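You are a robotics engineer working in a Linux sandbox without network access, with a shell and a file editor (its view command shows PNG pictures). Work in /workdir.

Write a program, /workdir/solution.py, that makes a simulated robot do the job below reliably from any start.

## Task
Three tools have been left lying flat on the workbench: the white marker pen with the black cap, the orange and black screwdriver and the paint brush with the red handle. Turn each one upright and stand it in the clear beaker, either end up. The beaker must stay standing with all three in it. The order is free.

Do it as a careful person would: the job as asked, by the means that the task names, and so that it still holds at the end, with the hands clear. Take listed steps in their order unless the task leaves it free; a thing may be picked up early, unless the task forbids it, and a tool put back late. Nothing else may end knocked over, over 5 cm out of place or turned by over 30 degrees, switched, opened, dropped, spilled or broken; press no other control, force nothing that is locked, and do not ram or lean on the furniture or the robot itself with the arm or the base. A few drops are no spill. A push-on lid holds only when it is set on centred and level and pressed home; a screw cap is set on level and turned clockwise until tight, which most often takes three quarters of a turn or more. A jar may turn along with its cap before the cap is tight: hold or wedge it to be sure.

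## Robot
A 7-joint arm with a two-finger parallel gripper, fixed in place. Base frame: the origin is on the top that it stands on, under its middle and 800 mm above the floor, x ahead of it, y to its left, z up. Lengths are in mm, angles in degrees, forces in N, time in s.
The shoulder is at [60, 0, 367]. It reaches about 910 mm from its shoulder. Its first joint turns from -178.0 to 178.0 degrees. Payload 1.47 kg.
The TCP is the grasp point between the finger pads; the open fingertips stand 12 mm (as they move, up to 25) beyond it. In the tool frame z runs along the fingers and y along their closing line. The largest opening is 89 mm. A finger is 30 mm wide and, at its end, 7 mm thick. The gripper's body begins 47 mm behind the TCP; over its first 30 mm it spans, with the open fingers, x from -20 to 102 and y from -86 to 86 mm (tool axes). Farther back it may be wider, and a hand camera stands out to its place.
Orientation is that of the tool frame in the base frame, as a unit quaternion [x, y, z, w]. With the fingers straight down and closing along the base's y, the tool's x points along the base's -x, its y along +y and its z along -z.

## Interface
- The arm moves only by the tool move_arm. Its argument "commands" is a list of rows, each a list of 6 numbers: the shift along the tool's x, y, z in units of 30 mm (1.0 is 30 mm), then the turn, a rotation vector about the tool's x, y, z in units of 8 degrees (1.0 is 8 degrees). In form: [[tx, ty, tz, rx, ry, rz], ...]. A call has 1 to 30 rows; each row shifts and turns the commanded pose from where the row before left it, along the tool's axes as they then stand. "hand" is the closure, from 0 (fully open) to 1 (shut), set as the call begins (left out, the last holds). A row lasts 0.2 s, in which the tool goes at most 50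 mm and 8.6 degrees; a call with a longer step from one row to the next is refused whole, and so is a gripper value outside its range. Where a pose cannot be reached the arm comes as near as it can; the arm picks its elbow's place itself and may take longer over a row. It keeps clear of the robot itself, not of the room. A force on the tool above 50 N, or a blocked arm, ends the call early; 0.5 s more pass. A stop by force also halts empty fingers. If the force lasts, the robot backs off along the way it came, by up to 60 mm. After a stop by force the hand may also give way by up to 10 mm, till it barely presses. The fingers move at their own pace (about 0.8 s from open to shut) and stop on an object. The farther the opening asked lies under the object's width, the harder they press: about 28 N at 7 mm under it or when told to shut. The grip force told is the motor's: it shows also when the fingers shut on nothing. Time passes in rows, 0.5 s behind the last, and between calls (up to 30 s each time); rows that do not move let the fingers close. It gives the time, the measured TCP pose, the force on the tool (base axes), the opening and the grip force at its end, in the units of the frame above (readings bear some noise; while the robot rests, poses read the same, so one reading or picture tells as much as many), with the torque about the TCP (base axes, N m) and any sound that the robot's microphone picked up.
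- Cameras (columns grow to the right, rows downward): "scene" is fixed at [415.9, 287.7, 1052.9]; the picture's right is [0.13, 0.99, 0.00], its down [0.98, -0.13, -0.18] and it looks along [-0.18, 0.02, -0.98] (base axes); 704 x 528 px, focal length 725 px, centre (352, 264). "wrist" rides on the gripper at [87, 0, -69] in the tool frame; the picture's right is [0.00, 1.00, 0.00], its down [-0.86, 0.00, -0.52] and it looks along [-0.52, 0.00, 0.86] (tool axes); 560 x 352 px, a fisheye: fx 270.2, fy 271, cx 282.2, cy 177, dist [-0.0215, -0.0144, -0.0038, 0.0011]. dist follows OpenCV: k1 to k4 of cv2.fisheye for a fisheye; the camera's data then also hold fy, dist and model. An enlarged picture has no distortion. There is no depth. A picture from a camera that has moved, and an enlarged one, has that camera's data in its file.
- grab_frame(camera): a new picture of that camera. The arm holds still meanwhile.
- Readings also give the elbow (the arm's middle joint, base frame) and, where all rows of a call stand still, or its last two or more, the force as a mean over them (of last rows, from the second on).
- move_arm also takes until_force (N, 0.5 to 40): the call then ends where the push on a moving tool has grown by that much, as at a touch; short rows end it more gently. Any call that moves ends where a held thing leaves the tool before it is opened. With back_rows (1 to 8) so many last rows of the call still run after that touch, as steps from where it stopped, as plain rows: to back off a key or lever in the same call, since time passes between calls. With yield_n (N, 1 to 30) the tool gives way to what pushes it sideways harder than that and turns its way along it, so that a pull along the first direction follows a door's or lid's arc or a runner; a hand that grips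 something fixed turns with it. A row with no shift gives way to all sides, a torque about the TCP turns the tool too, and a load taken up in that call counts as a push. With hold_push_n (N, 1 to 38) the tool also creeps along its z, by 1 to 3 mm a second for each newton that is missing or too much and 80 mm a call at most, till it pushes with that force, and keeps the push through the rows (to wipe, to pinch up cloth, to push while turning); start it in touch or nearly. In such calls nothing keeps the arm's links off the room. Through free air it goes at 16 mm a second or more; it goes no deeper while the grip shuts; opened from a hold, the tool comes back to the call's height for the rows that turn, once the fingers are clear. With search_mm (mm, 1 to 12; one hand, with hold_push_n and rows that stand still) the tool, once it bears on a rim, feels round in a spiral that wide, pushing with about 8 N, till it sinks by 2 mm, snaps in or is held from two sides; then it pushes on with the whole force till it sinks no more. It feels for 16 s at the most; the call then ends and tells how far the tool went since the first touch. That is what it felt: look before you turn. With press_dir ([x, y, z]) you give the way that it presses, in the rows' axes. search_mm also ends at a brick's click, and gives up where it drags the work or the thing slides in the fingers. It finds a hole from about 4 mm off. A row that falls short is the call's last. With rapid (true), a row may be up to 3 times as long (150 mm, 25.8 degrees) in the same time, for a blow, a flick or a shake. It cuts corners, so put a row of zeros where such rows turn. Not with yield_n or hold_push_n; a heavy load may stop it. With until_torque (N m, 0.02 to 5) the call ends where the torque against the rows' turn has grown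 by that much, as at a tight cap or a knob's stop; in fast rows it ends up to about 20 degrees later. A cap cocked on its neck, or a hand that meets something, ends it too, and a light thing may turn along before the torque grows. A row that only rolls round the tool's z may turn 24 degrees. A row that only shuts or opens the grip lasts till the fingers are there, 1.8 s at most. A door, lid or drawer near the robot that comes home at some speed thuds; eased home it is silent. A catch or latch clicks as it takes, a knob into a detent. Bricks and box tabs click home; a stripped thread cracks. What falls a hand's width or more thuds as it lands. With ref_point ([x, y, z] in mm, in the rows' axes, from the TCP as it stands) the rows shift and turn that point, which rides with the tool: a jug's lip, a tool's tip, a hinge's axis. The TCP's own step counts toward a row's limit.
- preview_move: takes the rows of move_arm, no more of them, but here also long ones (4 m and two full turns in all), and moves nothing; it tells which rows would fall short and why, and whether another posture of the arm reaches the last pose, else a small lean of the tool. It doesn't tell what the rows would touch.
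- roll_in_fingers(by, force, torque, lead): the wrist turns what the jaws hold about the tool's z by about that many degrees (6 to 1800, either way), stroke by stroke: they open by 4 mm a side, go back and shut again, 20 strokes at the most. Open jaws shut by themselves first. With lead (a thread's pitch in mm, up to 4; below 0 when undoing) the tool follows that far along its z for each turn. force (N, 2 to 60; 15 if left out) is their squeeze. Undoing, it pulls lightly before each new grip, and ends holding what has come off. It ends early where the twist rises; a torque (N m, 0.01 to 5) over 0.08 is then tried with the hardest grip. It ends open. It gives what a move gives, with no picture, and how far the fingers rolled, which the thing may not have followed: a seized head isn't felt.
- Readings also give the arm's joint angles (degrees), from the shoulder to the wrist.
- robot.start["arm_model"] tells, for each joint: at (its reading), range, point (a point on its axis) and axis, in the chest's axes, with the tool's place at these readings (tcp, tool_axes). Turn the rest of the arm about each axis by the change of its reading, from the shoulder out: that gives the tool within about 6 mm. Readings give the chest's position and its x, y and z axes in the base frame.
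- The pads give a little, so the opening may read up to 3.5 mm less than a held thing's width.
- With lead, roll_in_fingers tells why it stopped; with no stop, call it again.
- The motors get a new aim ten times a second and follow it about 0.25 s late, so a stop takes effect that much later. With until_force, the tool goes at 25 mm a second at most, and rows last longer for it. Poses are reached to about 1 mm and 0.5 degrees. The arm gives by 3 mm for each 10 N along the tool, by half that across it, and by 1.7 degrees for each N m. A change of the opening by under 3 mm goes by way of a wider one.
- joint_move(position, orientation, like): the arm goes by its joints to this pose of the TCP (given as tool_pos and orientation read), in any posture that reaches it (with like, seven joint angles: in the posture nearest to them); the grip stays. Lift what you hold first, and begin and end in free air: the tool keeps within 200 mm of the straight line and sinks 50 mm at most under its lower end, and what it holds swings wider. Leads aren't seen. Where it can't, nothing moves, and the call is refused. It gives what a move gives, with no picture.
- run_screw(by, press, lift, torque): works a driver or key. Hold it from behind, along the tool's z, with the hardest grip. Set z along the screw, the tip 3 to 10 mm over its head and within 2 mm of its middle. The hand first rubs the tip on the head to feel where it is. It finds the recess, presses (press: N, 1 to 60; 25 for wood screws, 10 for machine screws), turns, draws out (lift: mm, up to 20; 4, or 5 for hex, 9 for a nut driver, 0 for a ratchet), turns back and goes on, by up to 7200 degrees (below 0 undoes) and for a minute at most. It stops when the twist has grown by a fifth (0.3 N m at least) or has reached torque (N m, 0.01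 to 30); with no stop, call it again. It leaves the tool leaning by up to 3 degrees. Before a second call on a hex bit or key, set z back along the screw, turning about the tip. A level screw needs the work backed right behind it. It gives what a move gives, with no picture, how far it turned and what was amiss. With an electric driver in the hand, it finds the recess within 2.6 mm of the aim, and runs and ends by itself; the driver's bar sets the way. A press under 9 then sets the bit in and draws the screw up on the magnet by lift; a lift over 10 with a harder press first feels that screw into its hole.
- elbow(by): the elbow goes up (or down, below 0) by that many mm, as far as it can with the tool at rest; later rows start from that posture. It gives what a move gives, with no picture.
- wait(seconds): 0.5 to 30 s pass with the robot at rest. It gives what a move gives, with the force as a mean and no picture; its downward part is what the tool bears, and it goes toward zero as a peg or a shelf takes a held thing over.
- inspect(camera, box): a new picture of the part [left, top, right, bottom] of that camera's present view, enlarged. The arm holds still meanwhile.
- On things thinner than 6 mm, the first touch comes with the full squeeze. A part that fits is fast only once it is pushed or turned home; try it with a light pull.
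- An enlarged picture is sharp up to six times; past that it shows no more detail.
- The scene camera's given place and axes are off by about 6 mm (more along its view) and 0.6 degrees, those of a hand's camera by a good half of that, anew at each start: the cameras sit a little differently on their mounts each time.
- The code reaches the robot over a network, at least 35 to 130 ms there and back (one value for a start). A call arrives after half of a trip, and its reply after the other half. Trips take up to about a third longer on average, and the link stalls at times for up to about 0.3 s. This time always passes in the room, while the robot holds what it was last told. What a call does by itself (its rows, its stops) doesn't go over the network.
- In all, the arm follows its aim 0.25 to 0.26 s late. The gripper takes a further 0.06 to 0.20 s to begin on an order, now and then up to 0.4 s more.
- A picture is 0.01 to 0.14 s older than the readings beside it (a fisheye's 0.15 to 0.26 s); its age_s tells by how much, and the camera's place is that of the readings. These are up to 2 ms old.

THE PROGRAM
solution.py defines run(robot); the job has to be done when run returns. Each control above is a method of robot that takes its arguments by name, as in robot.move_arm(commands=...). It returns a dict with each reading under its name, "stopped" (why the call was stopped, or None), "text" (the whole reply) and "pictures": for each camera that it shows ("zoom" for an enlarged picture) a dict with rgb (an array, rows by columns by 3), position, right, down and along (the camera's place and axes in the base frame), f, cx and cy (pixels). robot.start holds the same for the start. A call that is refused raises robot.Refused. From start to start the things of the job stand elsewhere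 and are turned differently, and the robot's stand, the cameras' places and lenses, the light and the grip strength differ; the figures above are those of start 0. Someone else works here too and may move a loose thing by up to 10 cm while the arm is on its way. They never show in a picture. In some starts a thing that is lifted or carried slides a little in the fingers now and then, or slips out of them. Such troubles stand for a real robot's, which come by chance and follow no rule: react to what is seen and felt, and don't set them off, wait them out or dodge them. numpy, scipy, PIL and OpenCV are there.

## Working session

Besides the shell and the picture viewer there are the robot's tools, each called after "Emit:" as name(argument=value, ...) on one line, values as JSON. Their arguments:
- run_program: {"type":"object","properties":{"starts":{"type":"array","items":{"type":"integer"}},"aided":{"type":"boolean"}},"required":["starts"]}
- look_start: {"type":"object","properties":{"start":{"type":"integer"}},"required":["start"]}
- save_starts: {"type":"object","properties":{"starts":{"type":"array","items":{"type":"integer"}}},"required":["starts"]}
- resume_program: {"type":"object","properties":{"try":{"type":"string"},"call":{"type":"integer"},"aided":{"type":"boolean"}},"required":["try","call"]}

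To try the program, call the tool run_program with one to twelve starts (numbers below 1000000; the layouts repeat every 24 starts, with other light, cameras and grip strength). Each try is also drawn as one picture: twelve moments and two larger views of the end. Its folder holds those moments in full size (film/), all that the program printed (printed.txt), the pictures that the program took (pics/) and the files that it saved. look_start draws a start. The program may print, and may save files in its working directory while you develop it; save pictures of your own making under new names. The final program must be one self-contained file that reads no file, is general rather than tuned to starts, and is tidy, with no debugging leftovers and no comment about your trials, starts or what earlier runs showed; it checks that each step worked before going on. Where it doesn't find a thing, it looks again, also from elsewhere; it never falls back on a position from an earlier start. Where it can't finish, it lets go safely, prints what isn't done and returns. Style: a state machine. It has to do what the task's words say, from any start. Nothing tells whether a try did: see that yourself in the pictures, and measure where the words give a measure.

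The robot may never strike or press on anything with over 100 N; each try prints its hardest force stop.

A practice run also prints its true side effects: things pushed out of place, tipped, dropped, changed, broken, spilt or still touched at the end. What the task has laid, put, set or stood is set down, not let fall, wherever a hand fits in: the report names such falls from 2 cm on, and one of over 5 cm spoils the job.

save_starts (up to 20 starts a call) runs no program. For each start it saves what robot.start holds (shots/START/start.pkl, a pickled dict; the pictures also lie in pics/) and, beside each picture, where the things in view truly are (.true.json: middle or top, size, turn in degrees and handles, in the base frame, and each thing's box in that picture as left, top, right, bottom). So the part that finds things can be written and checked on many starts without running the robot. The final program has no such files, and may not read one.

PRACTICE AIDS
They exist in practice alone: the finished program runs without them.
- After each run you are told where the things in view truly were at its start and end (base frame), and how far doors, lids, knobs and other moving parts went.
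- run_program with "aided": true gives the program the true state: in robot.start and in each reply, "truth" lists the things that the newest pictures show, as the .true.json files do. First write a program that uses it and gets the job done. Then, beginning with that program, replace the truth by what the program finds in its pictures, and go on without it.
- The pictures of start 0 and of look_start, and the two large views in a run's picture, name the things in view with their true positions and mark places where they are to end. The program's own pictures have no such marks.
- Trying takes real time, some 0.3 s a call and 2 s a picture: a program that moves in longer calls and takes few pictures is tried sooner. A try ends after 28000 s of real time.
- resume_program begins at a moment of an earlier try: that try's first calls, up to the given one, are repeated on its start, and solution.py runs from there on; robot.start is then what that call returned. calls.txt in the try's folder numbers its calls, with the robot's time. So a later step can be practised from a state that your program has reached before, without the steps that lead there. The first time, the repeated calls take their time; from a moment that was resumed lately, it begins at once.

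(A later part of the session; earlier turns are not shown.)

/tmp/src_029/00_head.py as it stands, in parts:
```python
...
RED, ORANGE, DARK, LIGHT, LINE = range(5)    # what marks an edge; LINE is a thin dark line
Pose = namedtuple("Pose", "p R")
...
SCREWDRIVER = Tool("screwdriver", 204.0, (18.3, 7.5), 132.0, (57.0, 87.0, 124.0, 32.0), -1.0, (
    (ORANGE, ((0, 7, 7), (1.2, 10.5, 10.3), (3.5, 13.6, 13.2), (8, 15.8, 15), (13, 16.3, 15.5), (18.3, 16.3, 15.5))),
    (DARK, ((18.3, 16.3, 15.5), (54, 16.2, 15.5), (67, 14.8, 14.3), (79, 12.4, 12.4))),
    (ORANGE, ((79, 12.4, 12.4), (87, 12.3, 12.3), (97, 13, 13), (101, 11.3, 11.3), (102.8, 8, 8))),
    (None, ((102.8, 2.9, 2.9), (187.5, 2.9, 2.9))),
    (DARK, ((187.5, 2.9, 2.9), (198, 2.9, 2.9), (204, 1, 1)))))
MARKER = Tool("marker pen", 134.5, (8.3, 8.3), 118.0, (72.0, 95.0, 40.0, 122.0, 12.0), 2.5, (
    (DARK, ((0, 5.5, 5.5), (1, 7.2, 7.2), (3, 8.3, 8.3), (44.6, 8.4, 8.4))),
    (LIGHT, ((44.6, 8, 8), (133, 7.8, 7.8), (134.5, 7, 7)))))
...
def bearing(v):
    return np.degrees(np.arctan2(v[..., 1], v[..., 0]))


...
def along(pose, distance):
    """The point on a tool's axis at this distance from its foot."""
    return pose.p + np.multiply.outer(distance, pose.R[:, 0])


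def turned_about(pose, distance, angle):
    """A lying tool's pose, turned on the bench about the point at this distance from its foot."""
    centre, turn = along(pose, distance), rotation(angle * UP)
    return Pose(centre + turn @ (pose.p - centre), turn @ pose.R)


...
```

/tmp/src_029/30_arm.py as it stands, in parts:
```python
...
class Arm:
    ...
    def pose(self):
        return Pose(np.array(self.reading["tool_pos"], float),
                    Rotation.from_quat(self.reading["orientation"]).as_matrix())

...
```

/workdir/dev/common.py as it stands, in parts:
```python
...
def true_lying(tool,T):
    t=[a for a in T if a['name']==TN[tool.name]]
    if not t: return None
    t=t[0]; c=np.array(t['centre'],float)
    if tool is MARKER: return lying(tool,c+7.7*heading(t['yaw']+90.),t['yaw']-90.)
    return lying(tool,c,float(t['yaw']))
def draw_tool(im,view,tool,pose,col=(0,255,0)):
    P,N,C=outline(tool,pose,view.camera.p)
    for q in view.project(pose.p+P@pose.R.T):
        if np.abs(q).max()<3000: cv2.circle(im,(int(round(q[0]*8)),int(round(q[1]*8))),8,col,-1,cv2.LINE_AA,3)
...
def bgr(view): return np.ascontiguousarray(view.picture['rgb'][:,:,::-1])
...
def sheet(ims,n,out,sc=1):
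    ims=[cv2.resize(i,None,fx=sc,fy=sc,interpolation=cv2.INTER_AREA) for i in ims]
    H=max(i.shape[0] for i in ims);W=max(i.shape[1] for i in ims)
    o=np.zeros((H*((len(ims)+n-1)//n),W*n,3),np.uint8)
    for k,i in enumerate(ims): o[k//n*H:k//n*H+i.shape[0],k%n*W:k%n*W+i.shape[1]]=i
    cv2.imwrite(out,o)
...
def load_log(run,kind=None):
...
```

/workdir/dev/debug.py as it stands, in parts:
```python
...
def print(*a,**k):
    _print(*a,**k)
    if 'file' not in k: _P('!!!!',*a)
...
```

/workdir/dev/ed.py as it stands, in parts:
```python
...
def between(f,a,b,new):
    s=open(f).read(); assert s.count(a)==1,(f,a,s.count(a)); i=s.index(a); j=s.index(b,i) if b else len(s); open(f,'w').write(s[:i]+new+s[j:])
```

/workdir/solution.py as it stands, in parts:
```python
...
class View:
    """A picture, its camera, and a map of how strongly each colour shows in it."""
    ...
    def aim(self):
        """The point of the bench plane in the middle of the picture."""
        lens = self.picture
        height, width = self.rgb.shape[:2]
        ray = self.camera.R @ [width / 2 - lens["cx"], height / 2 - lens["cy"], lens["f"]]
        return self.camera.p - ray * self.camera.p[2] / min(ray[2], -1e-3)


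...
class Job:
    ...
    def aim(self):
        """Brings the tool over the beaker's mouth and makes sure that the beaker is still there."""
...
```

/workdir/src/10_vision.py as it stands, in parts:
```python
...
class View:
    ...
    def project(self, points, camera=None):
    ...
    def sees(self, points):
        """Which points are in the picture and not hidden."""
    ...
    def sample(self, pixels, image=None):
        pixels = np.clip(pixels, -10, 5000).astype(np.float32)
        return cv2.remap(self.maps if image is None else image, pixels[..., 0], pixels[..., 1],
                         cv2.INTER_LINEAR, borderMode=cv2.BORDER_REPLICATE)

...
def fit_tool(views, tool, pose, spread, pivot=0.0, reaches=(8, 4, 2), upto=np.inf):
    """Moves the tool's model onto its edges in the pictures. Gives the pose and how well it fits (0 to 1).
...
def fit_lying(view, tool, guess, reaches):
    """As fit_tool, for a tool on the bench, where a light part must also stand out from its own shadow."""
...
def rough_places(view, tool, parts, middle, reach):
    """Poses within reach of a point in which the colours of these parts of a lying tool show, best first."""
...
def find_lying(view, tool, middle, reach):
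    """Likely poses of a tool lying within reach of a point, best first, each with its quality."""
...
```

```bash
cd /workdir && grep -n "FORCED RAKE" runs/036_start1376/trace.txt; tail -22 runs/036_start1376/trace.txt | cut -c1-200; echo; grep -A8 "== rake" runs/036_start1378/trace.txt | grep -v beaker | cut -c1-170 | head -50
```

```text
44:      FORCED RAKE 347 ((array([11.7]), array([12.8])), array([158. , -46.4,  29.9]), array([195.7, -56.5,  29.9]))
86:      FORCED RAKE 361 ((array([11.1]), array([11.3])), array([155.8, -47.5,  29.9]), array([193.5, -57.6,  29.9]))
128:      FORCED RAKE 375 ((array([9.2]), array([12.2])), array([158. , -88.9,  29.9]), array([ 209. , -102.6,   29.9]))
      beaker [405.  -38.9] q 0.69/6 last 0.69 err [-1.6 -0.1]
      lying screwdriver (array([239. , 109.5]), -81) q 0.83/1 last 0.83 err [-1.9 -1.9 -2.4] tilt -3.0 (true 0)
      lying marker pen (array([ 541.2, -134. ]), 91) q 0.77/1 last 0.77 err [-0.2  0.5  0.3] tilt 0.0 (true 0)
      lying paint brush (array([ 621.9, -145.3]), 84) q 0.97/1 last 0.97 err [0.3 3.1 0.5] tilt 0.0 (true 0)
  327 #172 == approach screwdriver ((184.0, 50, -7, False, 0, True), 'DRAG')
      lying screwdriver (array([240.9, 111.2]), -81) q 0.91/1 last 0.91 err [-1.5 -0.5 -2.3] tilt -3.0 (true 0)
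      lying screwdriver (array([241.5, 111.1]), -82) q 0.82/1 last 0.82 err [-1.5 -0.7 -2.3] tilt -3.0 (true 0)
  339 #179 == grip screwdriver 
  342 #182 == drag screwdriver 
  346 #183 == let_go screwdriver 
      PRELUDE done
  350 #186 == survey screwdriver 
      beaker [405. -39.] q 0.69/6 last 0.69 err [-1.6 -0.1]
      lying screwdriver (array([146. ,  84.1]), -83) q 0.83/10 last 0.57 err [-1.6 -3.  -2.3] tilt -3.0 (true 0)
      lying marker pen (array([ 541.3, -134. ]), 91) q 0.76/1 last 0.76 err [-0.2  0.5  0.3] tilt 0.0 (true 0)
      lying paint brush (array([ 621.9, -145.3]), 84) q 0.97/1 last 0.97 err [0.3 3.1 0.5] tilt 0.0 (true 0)
  356 #188 == choose screwdriver 
      FORCED RAKE 375 ((array([9.2]), array([12.2])), array([158. , -88.9,  29.9]), array([ 209. , -102.6,   29.9]))
  356 #188 == rake screwdriver 
      lying screwdriver (array([148.1,  87.1]), -84) q 0.76/1 last 0.76 err [-0.3 -0.1 -2.1] tilt -3.0 (true 0)
      lying screwdriver (array([168.9,  -1.6]), -160) q 0.81/9 last 0.18 err [-92.5 -21.7  -2.1] tilt -3.0 (true 0)
  384 #198 == choose screwdriver 

   99 #55 == rake screwdriver 
      lying screwdriver (array([ 61.5, 276.6]), -56) q 0.84/1 last 0.84 err [ 1.  -1.8 -2.2] tilt -3.0 (true 0)
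      lying screwdriver (array([ 35.4, 249.1]), -33) q 0.89/7 last 0.62 err [ 1.9 -1.9 -2. ] tilt -3.0 (true 0)
  125 #65 == choose screwdriver 
  125 #65 == approach screwdriver ((159.0, 38, -14, False, 0, True), 'DRAG')
      lying screwdriver (array([ 34.7, 249.9]), -33) q 0.81/1 last 0.81 err [ 0.8 -1.6 -1.9] tilt -3.0 (true 0)
      lying screwdriver (array([ 34.5, 248.2]), -32) q 0.87/1 last 0.87 err [ 1.3 -2.3 -2. ] tilt -3.0 (true 0)
  136 #72 == grip screwdriver 
  140 #76 == drag screwdriver 
--
  261 #142 == rake screwdriver 
      lying screwdriver None q 0.62/6 last 0.62 
      lying screwdriver (array([ 54.2, 234.9]), -48) q 0.62/1 last 0.62 err [ 1.2 -1.8 -2.4] tilt -2.9 (true 22)
  289 #152 == choose screwdriver 
  289 #152 == approach screwdriver ((159.0, 38, -14, False, 0, True), 'DRAG')
      lying screwdriver (array([ 48.6, 228.1]), -43) q 0.90/1 last 0.90 err [ 2.1 -2.2 -2.4] tilt -2.8 (true 22)
  292 #155 == choose screwdriver 
  292 #155 == approach screwdriver ((184.0, 25, -7, False, 0, True), 'DRAG')
      lying screwdriver (array([ 49., 228.]), -43) q 0.72/1 last 0.72 err [ 2.5 -2.3 -2.4] tilt -2.8 (true 22)
--
  380 #211 == rake screwdriver 
      lying screwdriver (array([127.5, 242.2]), -68) q 0.85/1 last 0.85 err [ 0.8 -2.  -2.2] tilt -3.0 (true 0)
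      lying screwdriver (array([175.2, 156.2]), 161) q 0.76/10 last 0.62 err [-99.9  37.6  -2.4] tilt -3.0 (true 0)
  408 #221 == choose screwdriver 
  408 #221 == approach screwdriver ((32.0, 50, 14, True, 0, True), 'DRAG')
      lying screwdriver (array([ 78.9, 183.3]), -18) q 0.77/9 last 0.36 err [ 0.7 -1.7 -2.6] tilt -3.0 (true 0)
  412 #224 == choose screwdriver 
  412 #224 == approach screwdriver ((124.0, 38, -14, False, 0, True), 'DRAG')
      lying screwdriver (array([ 78.2, 183.9]), -18) q 0.69/1 last 0.69 err [-0.  -1.4 -2.5] tilt -3.0 (true 0)
--
  506 #281 == rake screwdriver 
      lying screwdriver (array([ 69.8, 268.6]), -53) q 0.81/1 last 0.81 err [-0.3 -1.1 -2.1] tilt -3.0 (true 0)
      lying screwdriver (array([ 47.4, 243. ]), -32) q 0.73/11 last 0.62 err [-0.7 -1.3 -1.6] tilt -3.0 (true 0)
  534 #291 == choose screwdriver 
  534 #291 == approach screwdriver ((159.0, 38, -14, False, 0, True), 'DRAG')
      lying screwdriver (array([ 46.1, 239.2]), -30) q 0.99/1 last 0.99 err [ 0.3 -1.2 -1.7] tilt -3.0 (true 0)
      lying screwdriver (array([ 45.8, 239.1]), -30) q 0.94/1 last 0.94 err [ 0.2 -1.1 -1.7] tilt -3.0 (true 0)
  552 #299 == grip screwdriver 
  556 #303 == drag screwdriver 
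```

```bash
cd /workdir && cat > /tmp/v.py <<'EOF'
exec(open('/workdir/dev/common.py').read())
ims=[]
for run,foot in (('runs/036_start1376',(168.9,-1.6)),('runs/036_start1378',(175.2,156.2))):
    for e in load_log(run,'lying'):
        if e['result'] and np.linalg.norm(e['result'][0][:2]-foot)<0.5:
            v=e['views'][0]; im=bgr(v).copy(); draw_tool(im,v,SCREWDRIVER,Pose(*e['result']),(0,0,255))
            t=true_lying(SCREWDRIVER,v.picture['truth']); draw_tool(im,v,SCREWDRIVER,t); ims.append(im); print(v.file,im.shape)
            print('true fit',fit_lying(v,SCREWDRIVER,t,(10,5,2))[1], [(p.p[:2].round(),round(float(bearing(p.R[:,0]))),round(q,2)) for p,q in find_lying(v,SCREWDRIVER,along(Pose(*e['prior']),102),130)])
sheet(ims,2,'dev/t.png',0.9)
EOF
python /tmp/v.py; sed -n '/^def fit_tool/,/^def find_held/p' src/10_vision.py
```

```text
runs/036_start1376/pics/230_zoom.png (560, 560, 3)
true fit 0.7644066214561462 [(array([169.,  -2.]), -160, 0.81), (array([116.,  75.]), -63, 0.78), (array([116.,  76.]), -63, 0.74), (array([169.,  -2.]), -162, 0.62), (array([156.,  -9.]), 114, 0.55), (array([ 83., 147.]), -63, 0.29), (array([120.,  76.]), -75, 0.25), (array([ 73., -37.]), 24, 0.18)]
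runs/036_start1378/pics/254_zoom.png (560, 560, 3)
true fit 0.62 [(array([175., 156.]), 161, 0.76), (array([ 76., 182.]), -17, 0.62), (array([ 76., 182.]), -17, 0.62), (array([ 72., 187.]), -19, 0.51), (array([174., 152.]), 173, 0.5), (array([175., 158.]), -170, 0.48), (array([175., 156.]), 159, 0.39), (array([ 91., 207.]), -35, 0.24), (array([191., 245.]), -109, 0.16)]
def fit_tool(views, tool, pose, spread, pivot=0.0, reaches=(8, 4, 2), upto=np.inf):
    """Moves the tool's model onto its edges in the pictures. Gives the pose and how well it fits (0 to 1).

    spread: the uncertainty of the first pose as shifts along and turns about the tool's axes (0: fixed),
    turning about the point `pivot` on its axis. Only edges nearer to the foot than `upto` count.
    """
    spread = np.array(spread, float)
    free = spread > 0
    centre = np.array([pivot, 0, 0])

    def moved(change):
        full = np.zeros(6)
        full[free] = change
        R = rotation(full[3:])
        return compose(pose, Pose(full[:3] + centre - R @ centre, R))

    def errors(change):
        now = moved(change)
        return np.concatenate([misfit(view, now.p + points @ now.R.T, found) for view, points, _, found in edges])

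    change = np.zeros(free.sum())
    for reach in reaches:
        now, edges = moved(change), []
        for view in views:
            points, normals, colours = outline(tool, now, view.camera.p)
            placed = now.p + points @ now.R.T
            keep = (points[:, 0] < upto) & view.sees(placed) & ~(in_shade(placed) & (colours == DARK))
            if keep.sum() >= 10:
                points, normals, colours = points[keep], normals[keep], colours[keep]
                found = search_edges(view, placed[keep], normals @ now.R.T, colours, reach)
                edges.append((view, points, colours, found))
        if not edges:
            return pose, 0.0
        strength = np.concatenate([found[2] for *_, found in edges])
        change = least_squares(lambda c: np.r_[strength * soften(errors(c), reach / 3), c / spread[free]],
                               change, max_nfev=12).x
    colours = np.concatenate([colours for _, _, colours, _ in edges])
    good = strength * (np.abs(errors(change)) < 1.8)
    quality = float(np.mean([good[colours == c].mean() ** 0.5 for c in set(colours)]) ** 2)
    if np.ptp(np.concatenate([points[:, 0] for _, points, _, _ in edges])) < 35:
        quality = min(quality, SURE)    # so short a piece can confirm a pose, but is not enough for a new find
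    return moved(change), quality


def fit_lying(view, tool, guess, reaches):
    """As fit_tool, for a tool on the bench, where a light part must also stand out from its own shadow."""
    pose, quality = fit_tool([view], tool, guess, (20, 20, 0, 0, 0, 15), tool.length / 2, reaches)
    for rings in (rings for colour, rings in tool.parts if colour == LIGHT):
        axis = along(pose, np.linspace(rings[0][0] + 5, rings[-1][0] - 5, 20))
        lines = axis + np.outer([-10, 0, 10], pose.R[:, 1])[:, None]
        left, middle, right = view.sample(view.project(lines))[..., LIGHT]
        quality *= min(0.4 + np.mean(middle > np.maximum(left, right) + 0.03), 1)
    return pose, quality


def rough_places(view, tool, parts, middle, reach):
    """Poses within reach of a point in which the colours of these parts of a lying tool show, best first."""
    step = 2.5
    grid = level_grid(middle, reach + tool.length / 2, step, tool.rest[0])
    maps = view.sample(view.project(grid)) * view.sees_past_plate(grid)[..., None]
    cells = level_grid((0, 0), step * np.ceil(tool.length / 2 / step + 4), step, 0)
    best, turned = np.zeros(grid.shape[:2], np.float32), np.zeros(grid.shape[:2])
    for angle in range(0, 360, 6):
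        s, off = cells @ heading(angle) + tool.length / 2, np.abs(cells @ heading(angle + 90))
        body = off < half_width(tool, s)
        scores = []
        for colour in {colour for colour, _ in parts} - {None, LIGHT}:
            inside = body & np.any([(s > r[0][0]) & (s < r[-1][0]) for c, r in parts if c == colour], 0)
            around = ndimage.binary_dilation(inside, iterations=3) & ~inside
            scores.append(cv2.filter2D(maps[..., colour], -1, inside / inside.sum() - around / around.sum()))
        score = np.min(scores, 0)
        turned[score > best], best = angle, np.maximum(best, score)
    return [lying(tool, grid[index], turned[index]) for index in peaks(best, 9, 12) if best[index] > 0.2]


def find_lying(view, tool, middle, reach):
    """Likely poses of a tool lying within reach of a point, best first, each with its quality."""
    places = rough_places(view, tool, tool.parts, middle, reach)
    if tool is MARKER:    # only its cap stands out, which leaves open which way it points
        guesses = [[turned_about(place, 22.0, by) for by in (-6, 0, 6, 174, 180, 186)] for place in places]
    else:
        guesses = [[place] for place in places[:4]]
    if tool is SCREWDRIVER:    # its collar and tip still show when the handle is under the stand's plate
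        guesses += [[place] for place in rough_places(view, tool, tool.parts[2:], middle, reach)[:4]]
    fits = [max((fit_lying(view, tool, guess, (6, 3)) for guess in some), key=lambda fit: fit[1]) for some in guesses]
    if tool is SCREWDRIVER and fits:    # in the plate's shade, its two orange parts are easily taken for each other
        best = max(fits, key=lambda fit: fit[1])[0]
        fits += [fit_lying(view, tool, turned_about(best, 51.4, by), (10, 5, 2)) for by in (0, 180)]
    return sorted(fits, key=lambda fit: -fit[1])


def beaker_edges(view, centre, reach):
    """The visible points of the beaker's rim and floor ring, about its centre, and the lines found near them."""
    angles = np.r_[np.arange(0, 360, 4.0), np.arange(0, 360, 6.0)]
    on_rim = (np.arange(len(angles)) < 90)[:, None]
    points = np.where(on_rim, RIM_RADIUS * heading(angles) + RIM_HEIGHT * UP,
                      RING_RADIUS * heading(angles) + RING_HEIGHT * UP)
    seen = view.sees(centre + points)
    if seen.sum() < 30:
        return None
    points = points[seen]
    normals = unit(np.cross(heading(angles[seen] + 90), centre + points - view.camera.p))
    return points, search_edges(view, centre + points, normals, np.full(len(points), LINE), reach)


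def fit_beaker(views, centre, reaches=(6, 3, 2), contents=()):
    """Moves the beaker's model onto its dark rings in the pictures. Gives its centre and how well it fits.

    contents: sets of spheres, about the beaker's centre, that hide parts of it.
    """
    def errors(place):
        return np.concatenate([misfit(view, np.r_[place, 0] + points, found) for view, (points, found) in edges])

    views = [view.behind((centre + points, radii) for points, radii in contents) for view in views]
    for reach in reaches:
        edges = [(view, seen) for view in views if (seen := beaker_edges(view, centre, reach))]
        if not edges:
            return centre, 0.0
        strength = np.concatenate([found[2] for _, (_, found) in edges])
        centre = np.r_[least_squares(lambda c: strength * soften(errors(c), reach / 3), centre[:2], max_nfev=12).x, 0]
    return centre, float(strength @ (np.abs(errors(centre[:2])) < 1.5) / max(len(strength), 70))


def find_beaker(view, middle, reach, contents=()):
    """Likely centres of the beaker within reach of a point, best first, each with its quality."""
    step = 1.25
    light = cv2.GaussianBlur(view.maps[..., LIGHT], (0, 0), 0.6)
    radius = np.linalg.norm(level_grid((0, 0), 45, step, 0), axis=2)
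    score = 0
    for ring, height, weight in ((RIM_RADIUS, RIM_HEIGHT, 0.65), (RING_RADIUS, RING_HEIGHT, 0.35)):
        grid = level_grid(middle, reach + 40, step, height)
        pixels = view.project(grid)
        lines = cv2.morphologyEx(view.sample(pixels, light), cv2.MORPH_BLACKHAT,
                                 cv2.getStructuringElement(cv2.MORPH_ELLIPSE, (7, 7)))
        lines = np.clip(lines / 0.3, 0, 1) * view.shows(pixels).astype(np.float32)
        off = np.abs(radius - ring)
        on, beside = off < 1.3, (off > 3) & (off < 7)
        score += weight * cv2.filter2D(lines, -1, on / on.sum() - beside / beside.sum())
    fits = [fit_beaker([view], grid[index] * [1, 1, 0], (3, 2), contents) for index in peaks(score, 15, 5)]
    return sorted(fits, key=lambda fit: -fit[1])


def likeness(views, tool, typical, poses, depth):
    """For many poses near a typical one: how well the tool's outline shows, probing `depth` to each side of it."""
    scores = []
    for view in views:
        points, normals, colours = outline(tool, typical, view.camera.p)
        keep = (points[:, 0] < PLAIN_LENGTH) & view.sees(typical.p + points @ typical.R.T)
        points, normals, colours = points[keep], normals[keep], colours[keep]
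        if not keep.any():
            continue
        inner, outer = (view.sample(view.project(poses.p[:, None] + probes @ poses.R.transpose(0, 2, 1)))
                        [:, np.arange(len(points)), colours]
                        for probes in (points - depth * normals, points + depth * normals))
        score = np.clip(contrast(inner, inner, outer, colours) * np.where(colours == LIGHT, 0.4, 1), -0.3, 1)
        scores.append(score * np.where(np.abs(normals[:, 0]) > 0.9, 1.5, 0.8))
    return np.hstack(scores).mean(1) if scores else np.zeros(len(poses.p))


def find_held(view, tool, gripped, last, pinch):
```

View /workdir/dev/t.png

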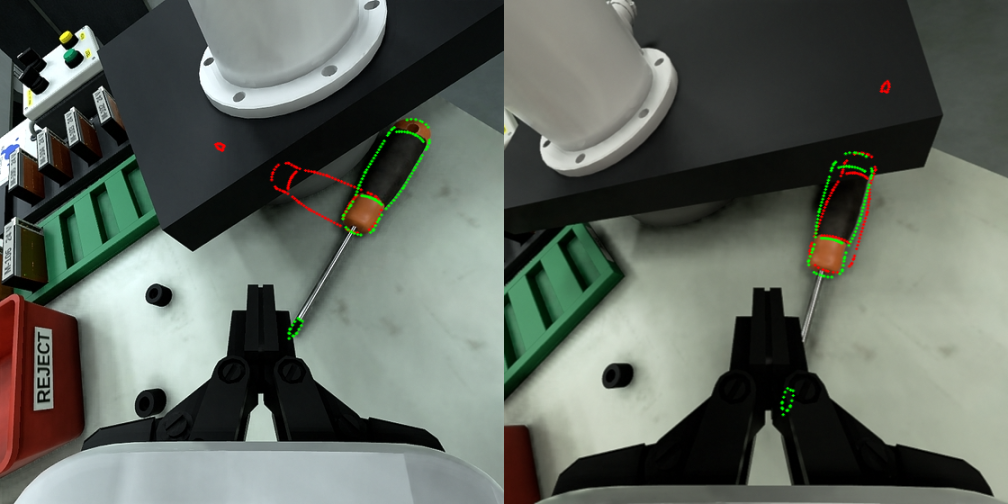

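```bash
cd /workdir && sed -n '/^SCREWDRIVER/,/^TOOLS/p' src/00_head.py; grep -n "SURE" src/00_head.py src/10_vision.py | head; cat > dev/t_shaft.py <<'EOF'
exec(open('/workdir/dev/common.py').read())
def shaft(view,pose):
    axis = along(pose, np.linspace(112, 184, 19))
    lines = axis + np.outer(np.arange(-9, 9.1, 1.5), pose.R[:, 1])[:, None]
    light = view.sample(view.project(lines))[..., LIGHT]
    c=np.minimum(light[:3].max(0), light[-3:].max(0)) - light[3:-3].min(0)
    return c[view.sees(axis)]
for run in sorted(glob.glob('runs/0[23]*_start*'))[int(sys.argv[1])::2]:
    try: L=load_log(run,'lying')
    except Exception as x: continue
    out={'scene':[],'wrist':[]}; neg=[]
    for e in L:
        if e['tool']!='screwdriver' or not e['result']: continue
        v=e['views'][0]; p=Pose(*e['result']); c=shaft(v,p)
        if len(c)>=5: out['scene' if 'scene' in v.file else 'wrist'].append(np.percentile(c,25))
        c=shaft(v,turned_about(p,51.4,180))
        if len(c)>=5: neg.append(np.percentile(c,75))
    print(run[5:],*['%s n%d min %.2f med %.2f'%(k,len(o),min(o),np.median(o)) for k,o in out.items() if o],'| neg max %.2f med %.2f'%(max(neg),np.median(neg)) if neg else '')
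EOF
(python dev/t_shaft.py 0 > /tmp/f0.txt 2>&1 &  python dev/t_shaft.py 1 > /tmp/f1.txt 2>&1; wait); cat /tmp/f0.txt /tmp/f1.txt
```

```text
SCREWDRIVER = Tool("screwdriver", 204.0, (18.3, 7.5), 132.0, (57.0, 87.0, 124.0, 32.0), -1.0, (
    (ORANGE, ((0, 7, 7), (1.2, 10.5, 10.3), (3.5, 13.6, 13.2), (8, 15.8, 15), (13, 16.3, 15.5), (18.3, 16.3, 15.5))),
    (DARK, ((18.3, 16.3, 15.5), (54, 16.2, 15.5), (67, 14.8, 14.3), (79, 12.4, 12.4))),
    (ORANGE, ((79, 12.4, 12.4), (87, 12.3, 12.3), (97, 13, 13), (101, 11.3, 11.3), (102.8, 8, 8))),
    (None, ((102.8, 2.9, 2.9), (187.5, 2.9, 2.9))),
    (DARK, ((187.5, 2.9, 2.9), (198, 2.9, 2.9), (204, 1, 1)))))
MARKER = Tool("marker pen", 134.5, (8.3, 8.3), 118.0, (72.0, 95.0, 40.0, 122.0, 12.0), 2.5, (
    (DARK, ((0, 5.5, 5.5), (1, 7.2, 7.2), (3, 8.3, 8.3), (44.6, 8.4, 8.4))),
    (LIGHT, ((44.6, 8, 8), (133, 7.8, 7.8), (134.5, 7, 7)))))
BRUSH = Tool("paint brush", 221.0, (8.5, 8.5), 147.0, (147.0, 79.0, 34.0), 0.5, (
    (RED, ((0, 3, 2), (2, 7, 4.3), (7, 11.8, 6.8), (16, 14.4, 8), (33, 15.5, 8.5), (56, 12.8, 8),
           (73, 10.2, 7), (83, 10, 7), (93, 12.3, 7), (111, 20.3, 7.5), (128.8, 24.5, 8))),
    (None, ((128.8, 25.3, 8.5), (165.5, 25.3, 8.5))),
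    (DARK, ((165.5, 25.7, 7.5), (221, 26.7, 7)))))
TOOLS = (SCREWDRIVER, MARKER, BRUSH)    # in the order in which they go in
src/10_vision.py:3:SURE, LIKELY = 0.62, 0.42    # qualities of a fit: a find anywhere, and a find near where the thing was expected
src/10_vision.py:222:        quality = min(quality, SURE)    # so short a piece can confirm a pose, but is not enough for a new find
020_start16 scene n7 min 0.14 med 0.30 wrist n10 min 0.24 med 0.38 | neg max 0.03 med -0.01
021_start1332 scene n17 min 0.12 med 0.27 wrist n39 min 0.05 med 0.38 | neg max 0.27 med 0.01
021_start1336 scene n4 min 0.26 med 0.27 wrist n10 min 0.15 med 0.33 | neg max 0.12 med 0.00
022_start37 scene n3 min 0.22 med 0.24 wrist n4 min 0.22 med 0.32 | neg max 0.02 med 0.01
022_start39 scene n2 min 0.16 med 0.16 wrist n2 min 0.19 med 0.25 | neg max 0.02 med 0.01
022_start41 scene n4 min 0.15 med 0.38 wrist n6 min 0.26 med 0.47 | neg max 0.10 med 0.00
023_start121 scene n2 min 0.24 med 0.25 wrist n2 min 0.25 med 0.27 | neg max 0.01 med 0.00
023_start123 scene n3 min 0.19 med 0.19 wrist n3 min 0.28 med 0.31 | neg max 0.02 med 0.01
023_start125 scene n3 min 0.18 med 0.19 wrist n3 min 0.27 med 0.46 | neg max 0.02 med 0.01
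023_start127 scene n5 min 0.17 med 0.19 wrist n7 min 0.19 med 0.70 | neg max 0.02 med 0.01
023_start129 scene n5 min 0.06 med 0.20 wrist n8 min 0.10 med 0.37 | neg max 0.10 med 0.01
023_start131 scene n2 min 0.44 med 0.44 wrist n2 min 0.25 med 0.27 | neg max 0.02 med 0.01
030_start1304 scene n13 min -0.13 med -0.11 wrist n2 min 0.01 med 0.16 | neg max 0.02 med 0.02
030_start1344 scene n12 min 0.04 med 0.24 wrist n26 min 0.07 med 0.32 | neg max 0.07 med 0.01
034_start1352 scene n13 min 0.18 med 0.21 wrist n5 min 0.14 med 0.37 | neg max 0.03 med 0.01
035_start1372 scene n17 min 0.01 med 0.08 wrist n29 min -0.34 med 0.26 | neg max 0.04 med 0.00
035_start1378 scene n8 min -0.02 med 0.08 wrist n11 min 0.11 med 0.35 | neg max 0.03 med 0.01
036_start1378 scene n15 min -0.07 med 0.11 wrist n32 min -0.10 med 0.33 | neg max 0.08 med 0.01bash:  9344 Killed                     python dev/t_shaft.py 1 > /tmp/f1.txt 2>&1
```

```bash
cd /workdir && cat > /tmp/p.py <<'EOF'
exec(open('dev/ed.py').read())
between('src/10_vision.py','def fit_lying(view, tool, guess, reaches):','def rough_places(','''def fit_lying(view, tool, guess, reaches):
    """As fit_tool, for a tool on the bench, with two more cues along its axis."""
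    def light_along(start, end, offsets):
        axis = along(pose, np.linspace(start, end, 20))
        return view.sample(view.project(axis + np.outer(offsets, pose.R[:, 1])[:, None]))[..., LIGHT], view.sees(axis)

    pose, quality = fit_tool([view], tool, guess, (20, 20, 0, 0, 0, 15), tool.length / 2, reaches)
    if tool is MARKER:    # its white barrel must stand out from its own shadow
        (left, middle, right), _ = light_along(50, 129, (-10, 0, 10))
        quality *= min(0.4 + np.mean(middle > np.maximum(left, right) + 0.03), 1)
    if tool is SCREWDRIVER:    # its steel shaft has no colour, but shows as a dark line
        light, seen = light_along(110, 185, np.linspace(-9, 9, 13))
        line = np.minimum(light[:3].max(0), light[-3:].max(0)) - light[3:-3].min(0) > 0.12
        quality *= 1 + 0.3 * (line & seen).sum() / max(seen.sum(), 8)
    return pose, quality


''')
EOF
python /tmp/p.py; python /tmp/v.py; cat dev/t_find.py | head -40
```

```text
runs/036_start1376/pics/230_zoom.png (560, 560, 3)
true fit 0.9937286078929901 [(array([116.,  75.]), -63, np.float64(1.02)), (array([116.,  75.]), -63, np.float64(0.99)), (array([116.,  76.]), -63, np.float64(0.96)), (array([169.,  -2.]), -160, np.float64(0.81)), (array([159., -15.]), 113, np.float64(0.55)), (array([156.,  -9.]), 114, np.float64(0.55)), (array([ 83., 147.]), -63, np.float64(0.3)), (array([120.,  76.]), -75, np.float64(0.26))]
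runs/036_start1378/pics/254_zoom.png (560, 560, 3)
true fit 0.7595000000000001 [(array([175., 156.]), 161, np.float64(0.76)), (array([ 76., 182.]), -17, np.float64(0.76)), (array([ 76., 182.]), -17, np.float64(0.76)), (array([ 72., 187.]), -19, np.float64(0.63)), (array([174., 152.]), 173, np.float64(0.5)), (array([175., 158.]), -170, np.float64(0.48)), (array([175., 156.]), 159, np.float64(0.39)), (array([ 91., 207.]), -35, np.float64(0.28)), (array([191., 245.]), -109, np.float64(0.16))]
exec(open('/workdir/dev/common.py').read())
cam=sys.argv[1]; ims=[]
for i in sys.argv[2:]:
    s=pickle.load(open(f'shots/{i}/start.pkl','rb')); T=json.load(open(f'shots/{i}/pics/000_scene.true.json'))['things']
    t0=time.time(); v=View(s['pictures'][cam]); im=bgr(v)
    b=np.array([a for a in T if a['name']=='lab beaker'][0]['centre'],float)*[1,1,0]
    F=find_beaker(v,v.aim(),500)
    line='%3s beaker %s q %.2f/%.2f'%(i,np.round(F[0][0]-b)[:2],F[0][1],max([f[1] for f in F if np.linalg.norm(f[0]-F[0][0])>10]+[0]))
    draw_pts(im,v,F[0][0]+beaker_edges(v,F[0][0],2)[0][::3])
    for tool in (SCREWDRIVER,MARKER,BRUSH):
        F=find_lying(v,tool,v.aim(),450); tr=true_lying(tool,T)
        if not F: line+=' | none'; continue
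        line+=' | %s %s %4.0f q %.2f/%.2f'%(tool.name[:6],np.round(F[0][0].p-tr.p)[:2],angle_between(F[0][0].R,tr.R),F[0][1],max([f[1] for f in F if np.linalg.norm(f[0].p-F[0][0].p)>20]+[0]))
        draw_tool(im,v,tool,F[0][0])
    print(line,'%.1fs'%(time.time()-t0)); ims.append(im)
sheet(ims[:12],4,'dev/t.png',.75)
```

```bash
cd /workdir && sed -i 's/quality \*= 1 + 0.3 \* (line & seen)/quality *= 1 + 0.35 * (line \& seen)/' src/10_vision.py && grep -n "line & seen" src/10_vision.py && ls shots | tr '\n' ' ' && python dev/t_find.py scene $(ls shots | sort -n | head -24) 2>&1 | cut -c1-200
```

```text
239:        quality *= 1 + 0.35 * (line & seen).sum() / max(seen.sum(), 8)
0 1 10 11 2 3 4 5 6 7 8 9   0 beaker [7. 0.] q 0.81/0.19 | screwd [ 6. -1.]    0 q 1.22/0.48 | marker [ 7. -2.]    0 q 0.84/0.30 | paint  [3. 1.]    1 q 0.97/0.25 7.7s
  1 beaker [-2.  8.] q 0.61/0.20 | screwd [-3.  5.]    1 q 1.01/0.55 | marker [-0.  4.]    2 q 0.71/0.33 | paint  [-2. 10.]    0 q 0.93/0.21 7.1s
  2 beaker [-4.  8.] q 0.63/0.21 | screwd [-4.  8.]    2 q 1.17/0.61 | marker [-4.  2.]    0 q 0.75/0.18 | paint  [-4. -3.]    1 q 0.95/0.34 6.4s
  3 beaker [-16.   3.] q 0.48/0.19 | screwd [-23.   3.]    1 q 1.07/0.49 | marker [-13.  -0.]    0 q 0.84/0.41 | paint  [-13.   4.]    1 q 0.94/0.19 7.1s
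  4 beaker [13.  4.] q 0.68/0.21 | screwd [14.  2.]    1 q 1.19/0.52 | marker [9. 3.]    1 q 0.72/0.30 | paint  [13. -0.]    1 q 1.00/0.10 8.2s
  5 beaker [-1. 10.] q 0.69/0.21 | screwd [1. 8.]    0 q 1.19/0.45 | marker [2. 9.]    0 q 0.76/0.19 | paint  [-3. 14.]    1 q 0.65/0.21 7.0s
  6 beaker [-2. -5.] q 0.72/0.22 | screwd [-2. -3.]    0 q 1.04/0.53 | marker [-3. -6.]    1 q 0.84/0.32 | paint  [ 1. -4.]    0 q 1.00/0.00 6.6s
  7 beaker [-6. -1.] q 0.57/0.21 | screwd [-3.  1.]    0 q 1.10/0.51 | marker [-2. -1.]    0 q 0.71/0.45 | paint  [-4. -2.]    0 q 0.97/0.20 7.4s
  8 beaker [5. 5.] q 0.73/0.26 | screwd [4. 8.]    0 q 1.14/0.48 | marker [5. 2.]    0 q 0.88/0.28 | paint  [ 6. -0.]    0 q 0.99/0.14 7.8s
  9 beaker [-7. -4.] q 0.68/0.17 | screwd [-3. -3.]    1 q 1.16/0.46 | marker [-374. -541.]   81 q 0.34/0.33 | paint  [-4. -5.]    0 q 0.97/0.12 7.1s
 10 beaker [8. 5.] q 0.55/0.15 | screwd [7. 9.]    0 q 1.05/0.51 | marker [8. 7.]    1 q 0.77/0.39 | paint  [10.  7.]    1 q 0.92/0.00 6.6s
 11 beaker [-0.  7.] q 0.61/0.21 | screwd [0. 7.]    1 q 1.13/0.47 | marker [0. 3.]    0 q 0.84/0.32 | paint  [-1.  6.]    1 q 0.97/0.00 7.2s
```

```bash
cd /workdir && cat > /tmp/w.py <<'EOF'
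exec(open('/workdir/dev/common.py').read())
for i in range(int(sys.argv[1]),12,2):
    s=pickle.load(open(f'shots/{i}/start.pkl','rb')); T=json.load(open(f'shots/{i}/pics/000_scene.true.json'))['things']
    tr=true_lying(SCREWDRIVER,T); out=[]
    for cam in ('scene','wrist'):
        v=View(s['pictures'][cam]); F=find_lying(v,SCREWDRIVER,v.aim(),450)
        out.append(max([f[1] for f in F if np.linalg.norm(along(f[0],50)-along(tr,50))>100]+[0]))
    print(i,np.round(out,2),end=' | ')
EOF
(python /tmp/w.py 0 & python /tmp/w.py 1; wait); echo
cat src/*.py > solution.py; awk 'length>120{print FILENAME": "FNR}' solution.py; python -m pyflakes solution.py 2>&1 | head; python -c "import solution"; grep -n -i "trial\|start [0-9]\|debug\|truth\|pickle\|open(" solution.py | head; wc -l solution.py; cp solution.py /tmp/solution_v3.py; rm -rf /tmp/src_036; cp -r src /tmp/src_036
```

```text
0 [0.   0.24] | 2 [0.19 0.18] | 4 [0.23 0.31] | 6 [0.19 0.23] | 8 [0.27 0.17] | 10 [0.   0.22] | 1 [0.16 0.2 ] | 3 [0.29 0.21] | 5 [0.3  0.28] | 7 [0.27 0.3 ] | 9 [0.24 0.24] | 11 [0.2 0.4] | 
python3.13: No module named pyflakes
1857 solution.py
```

```bash
cd /workdir && python - <<'EOF'
import ast,re,collections
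s=open('solution.py').read(); t=ast.parse(s)
words=collections.Counter(re.findall(r'[A-Za-z_]\w*',s))
names=set()
for n in ast.walk(t):
    if isinstance(n,(ast.FunctionDef,ast.ClassDef)): names.add(n.name)
    if isinstance(n,ast.Name) and isinstance(n.ctx,ast.Store): names.add(n.id)
    if isinstance(n,ast.alias): names.add(n.asname or n.name)
    if isinstance(n,ast.Attribute) and isinstance(n.ctx,ast.Store): names.add(n.attr)
print('used once:',[n for n in names if words[n]<2])
for f in ast.walk(t):
    if isinstance(f,ast.FunctionDef):
        st={n.id for n in ast.walk(f) if isinstance(n,ast.Name) and isinstance(n.ctx,ast.Store)}|{a.arg for a in f.args.args}
        ld={n.id for n in ast.walk(f) if isinstance(n,ast.Name) and isinstance(n.ctx,ast.Load)}
        if st-ld-{'_','self'}: print(f.name,st-ld-{'_','self'})
L=s.split('\n')
for i,l in enumerate(L):
    if re.match(r'(def|class) ',l) and i>3 and not (L[i-1]=='' and (L[i-2]=='' or L[i-2].startswith('# ---'))): print('blank',i+1,l)
EOF
```

```text
used once: []
```

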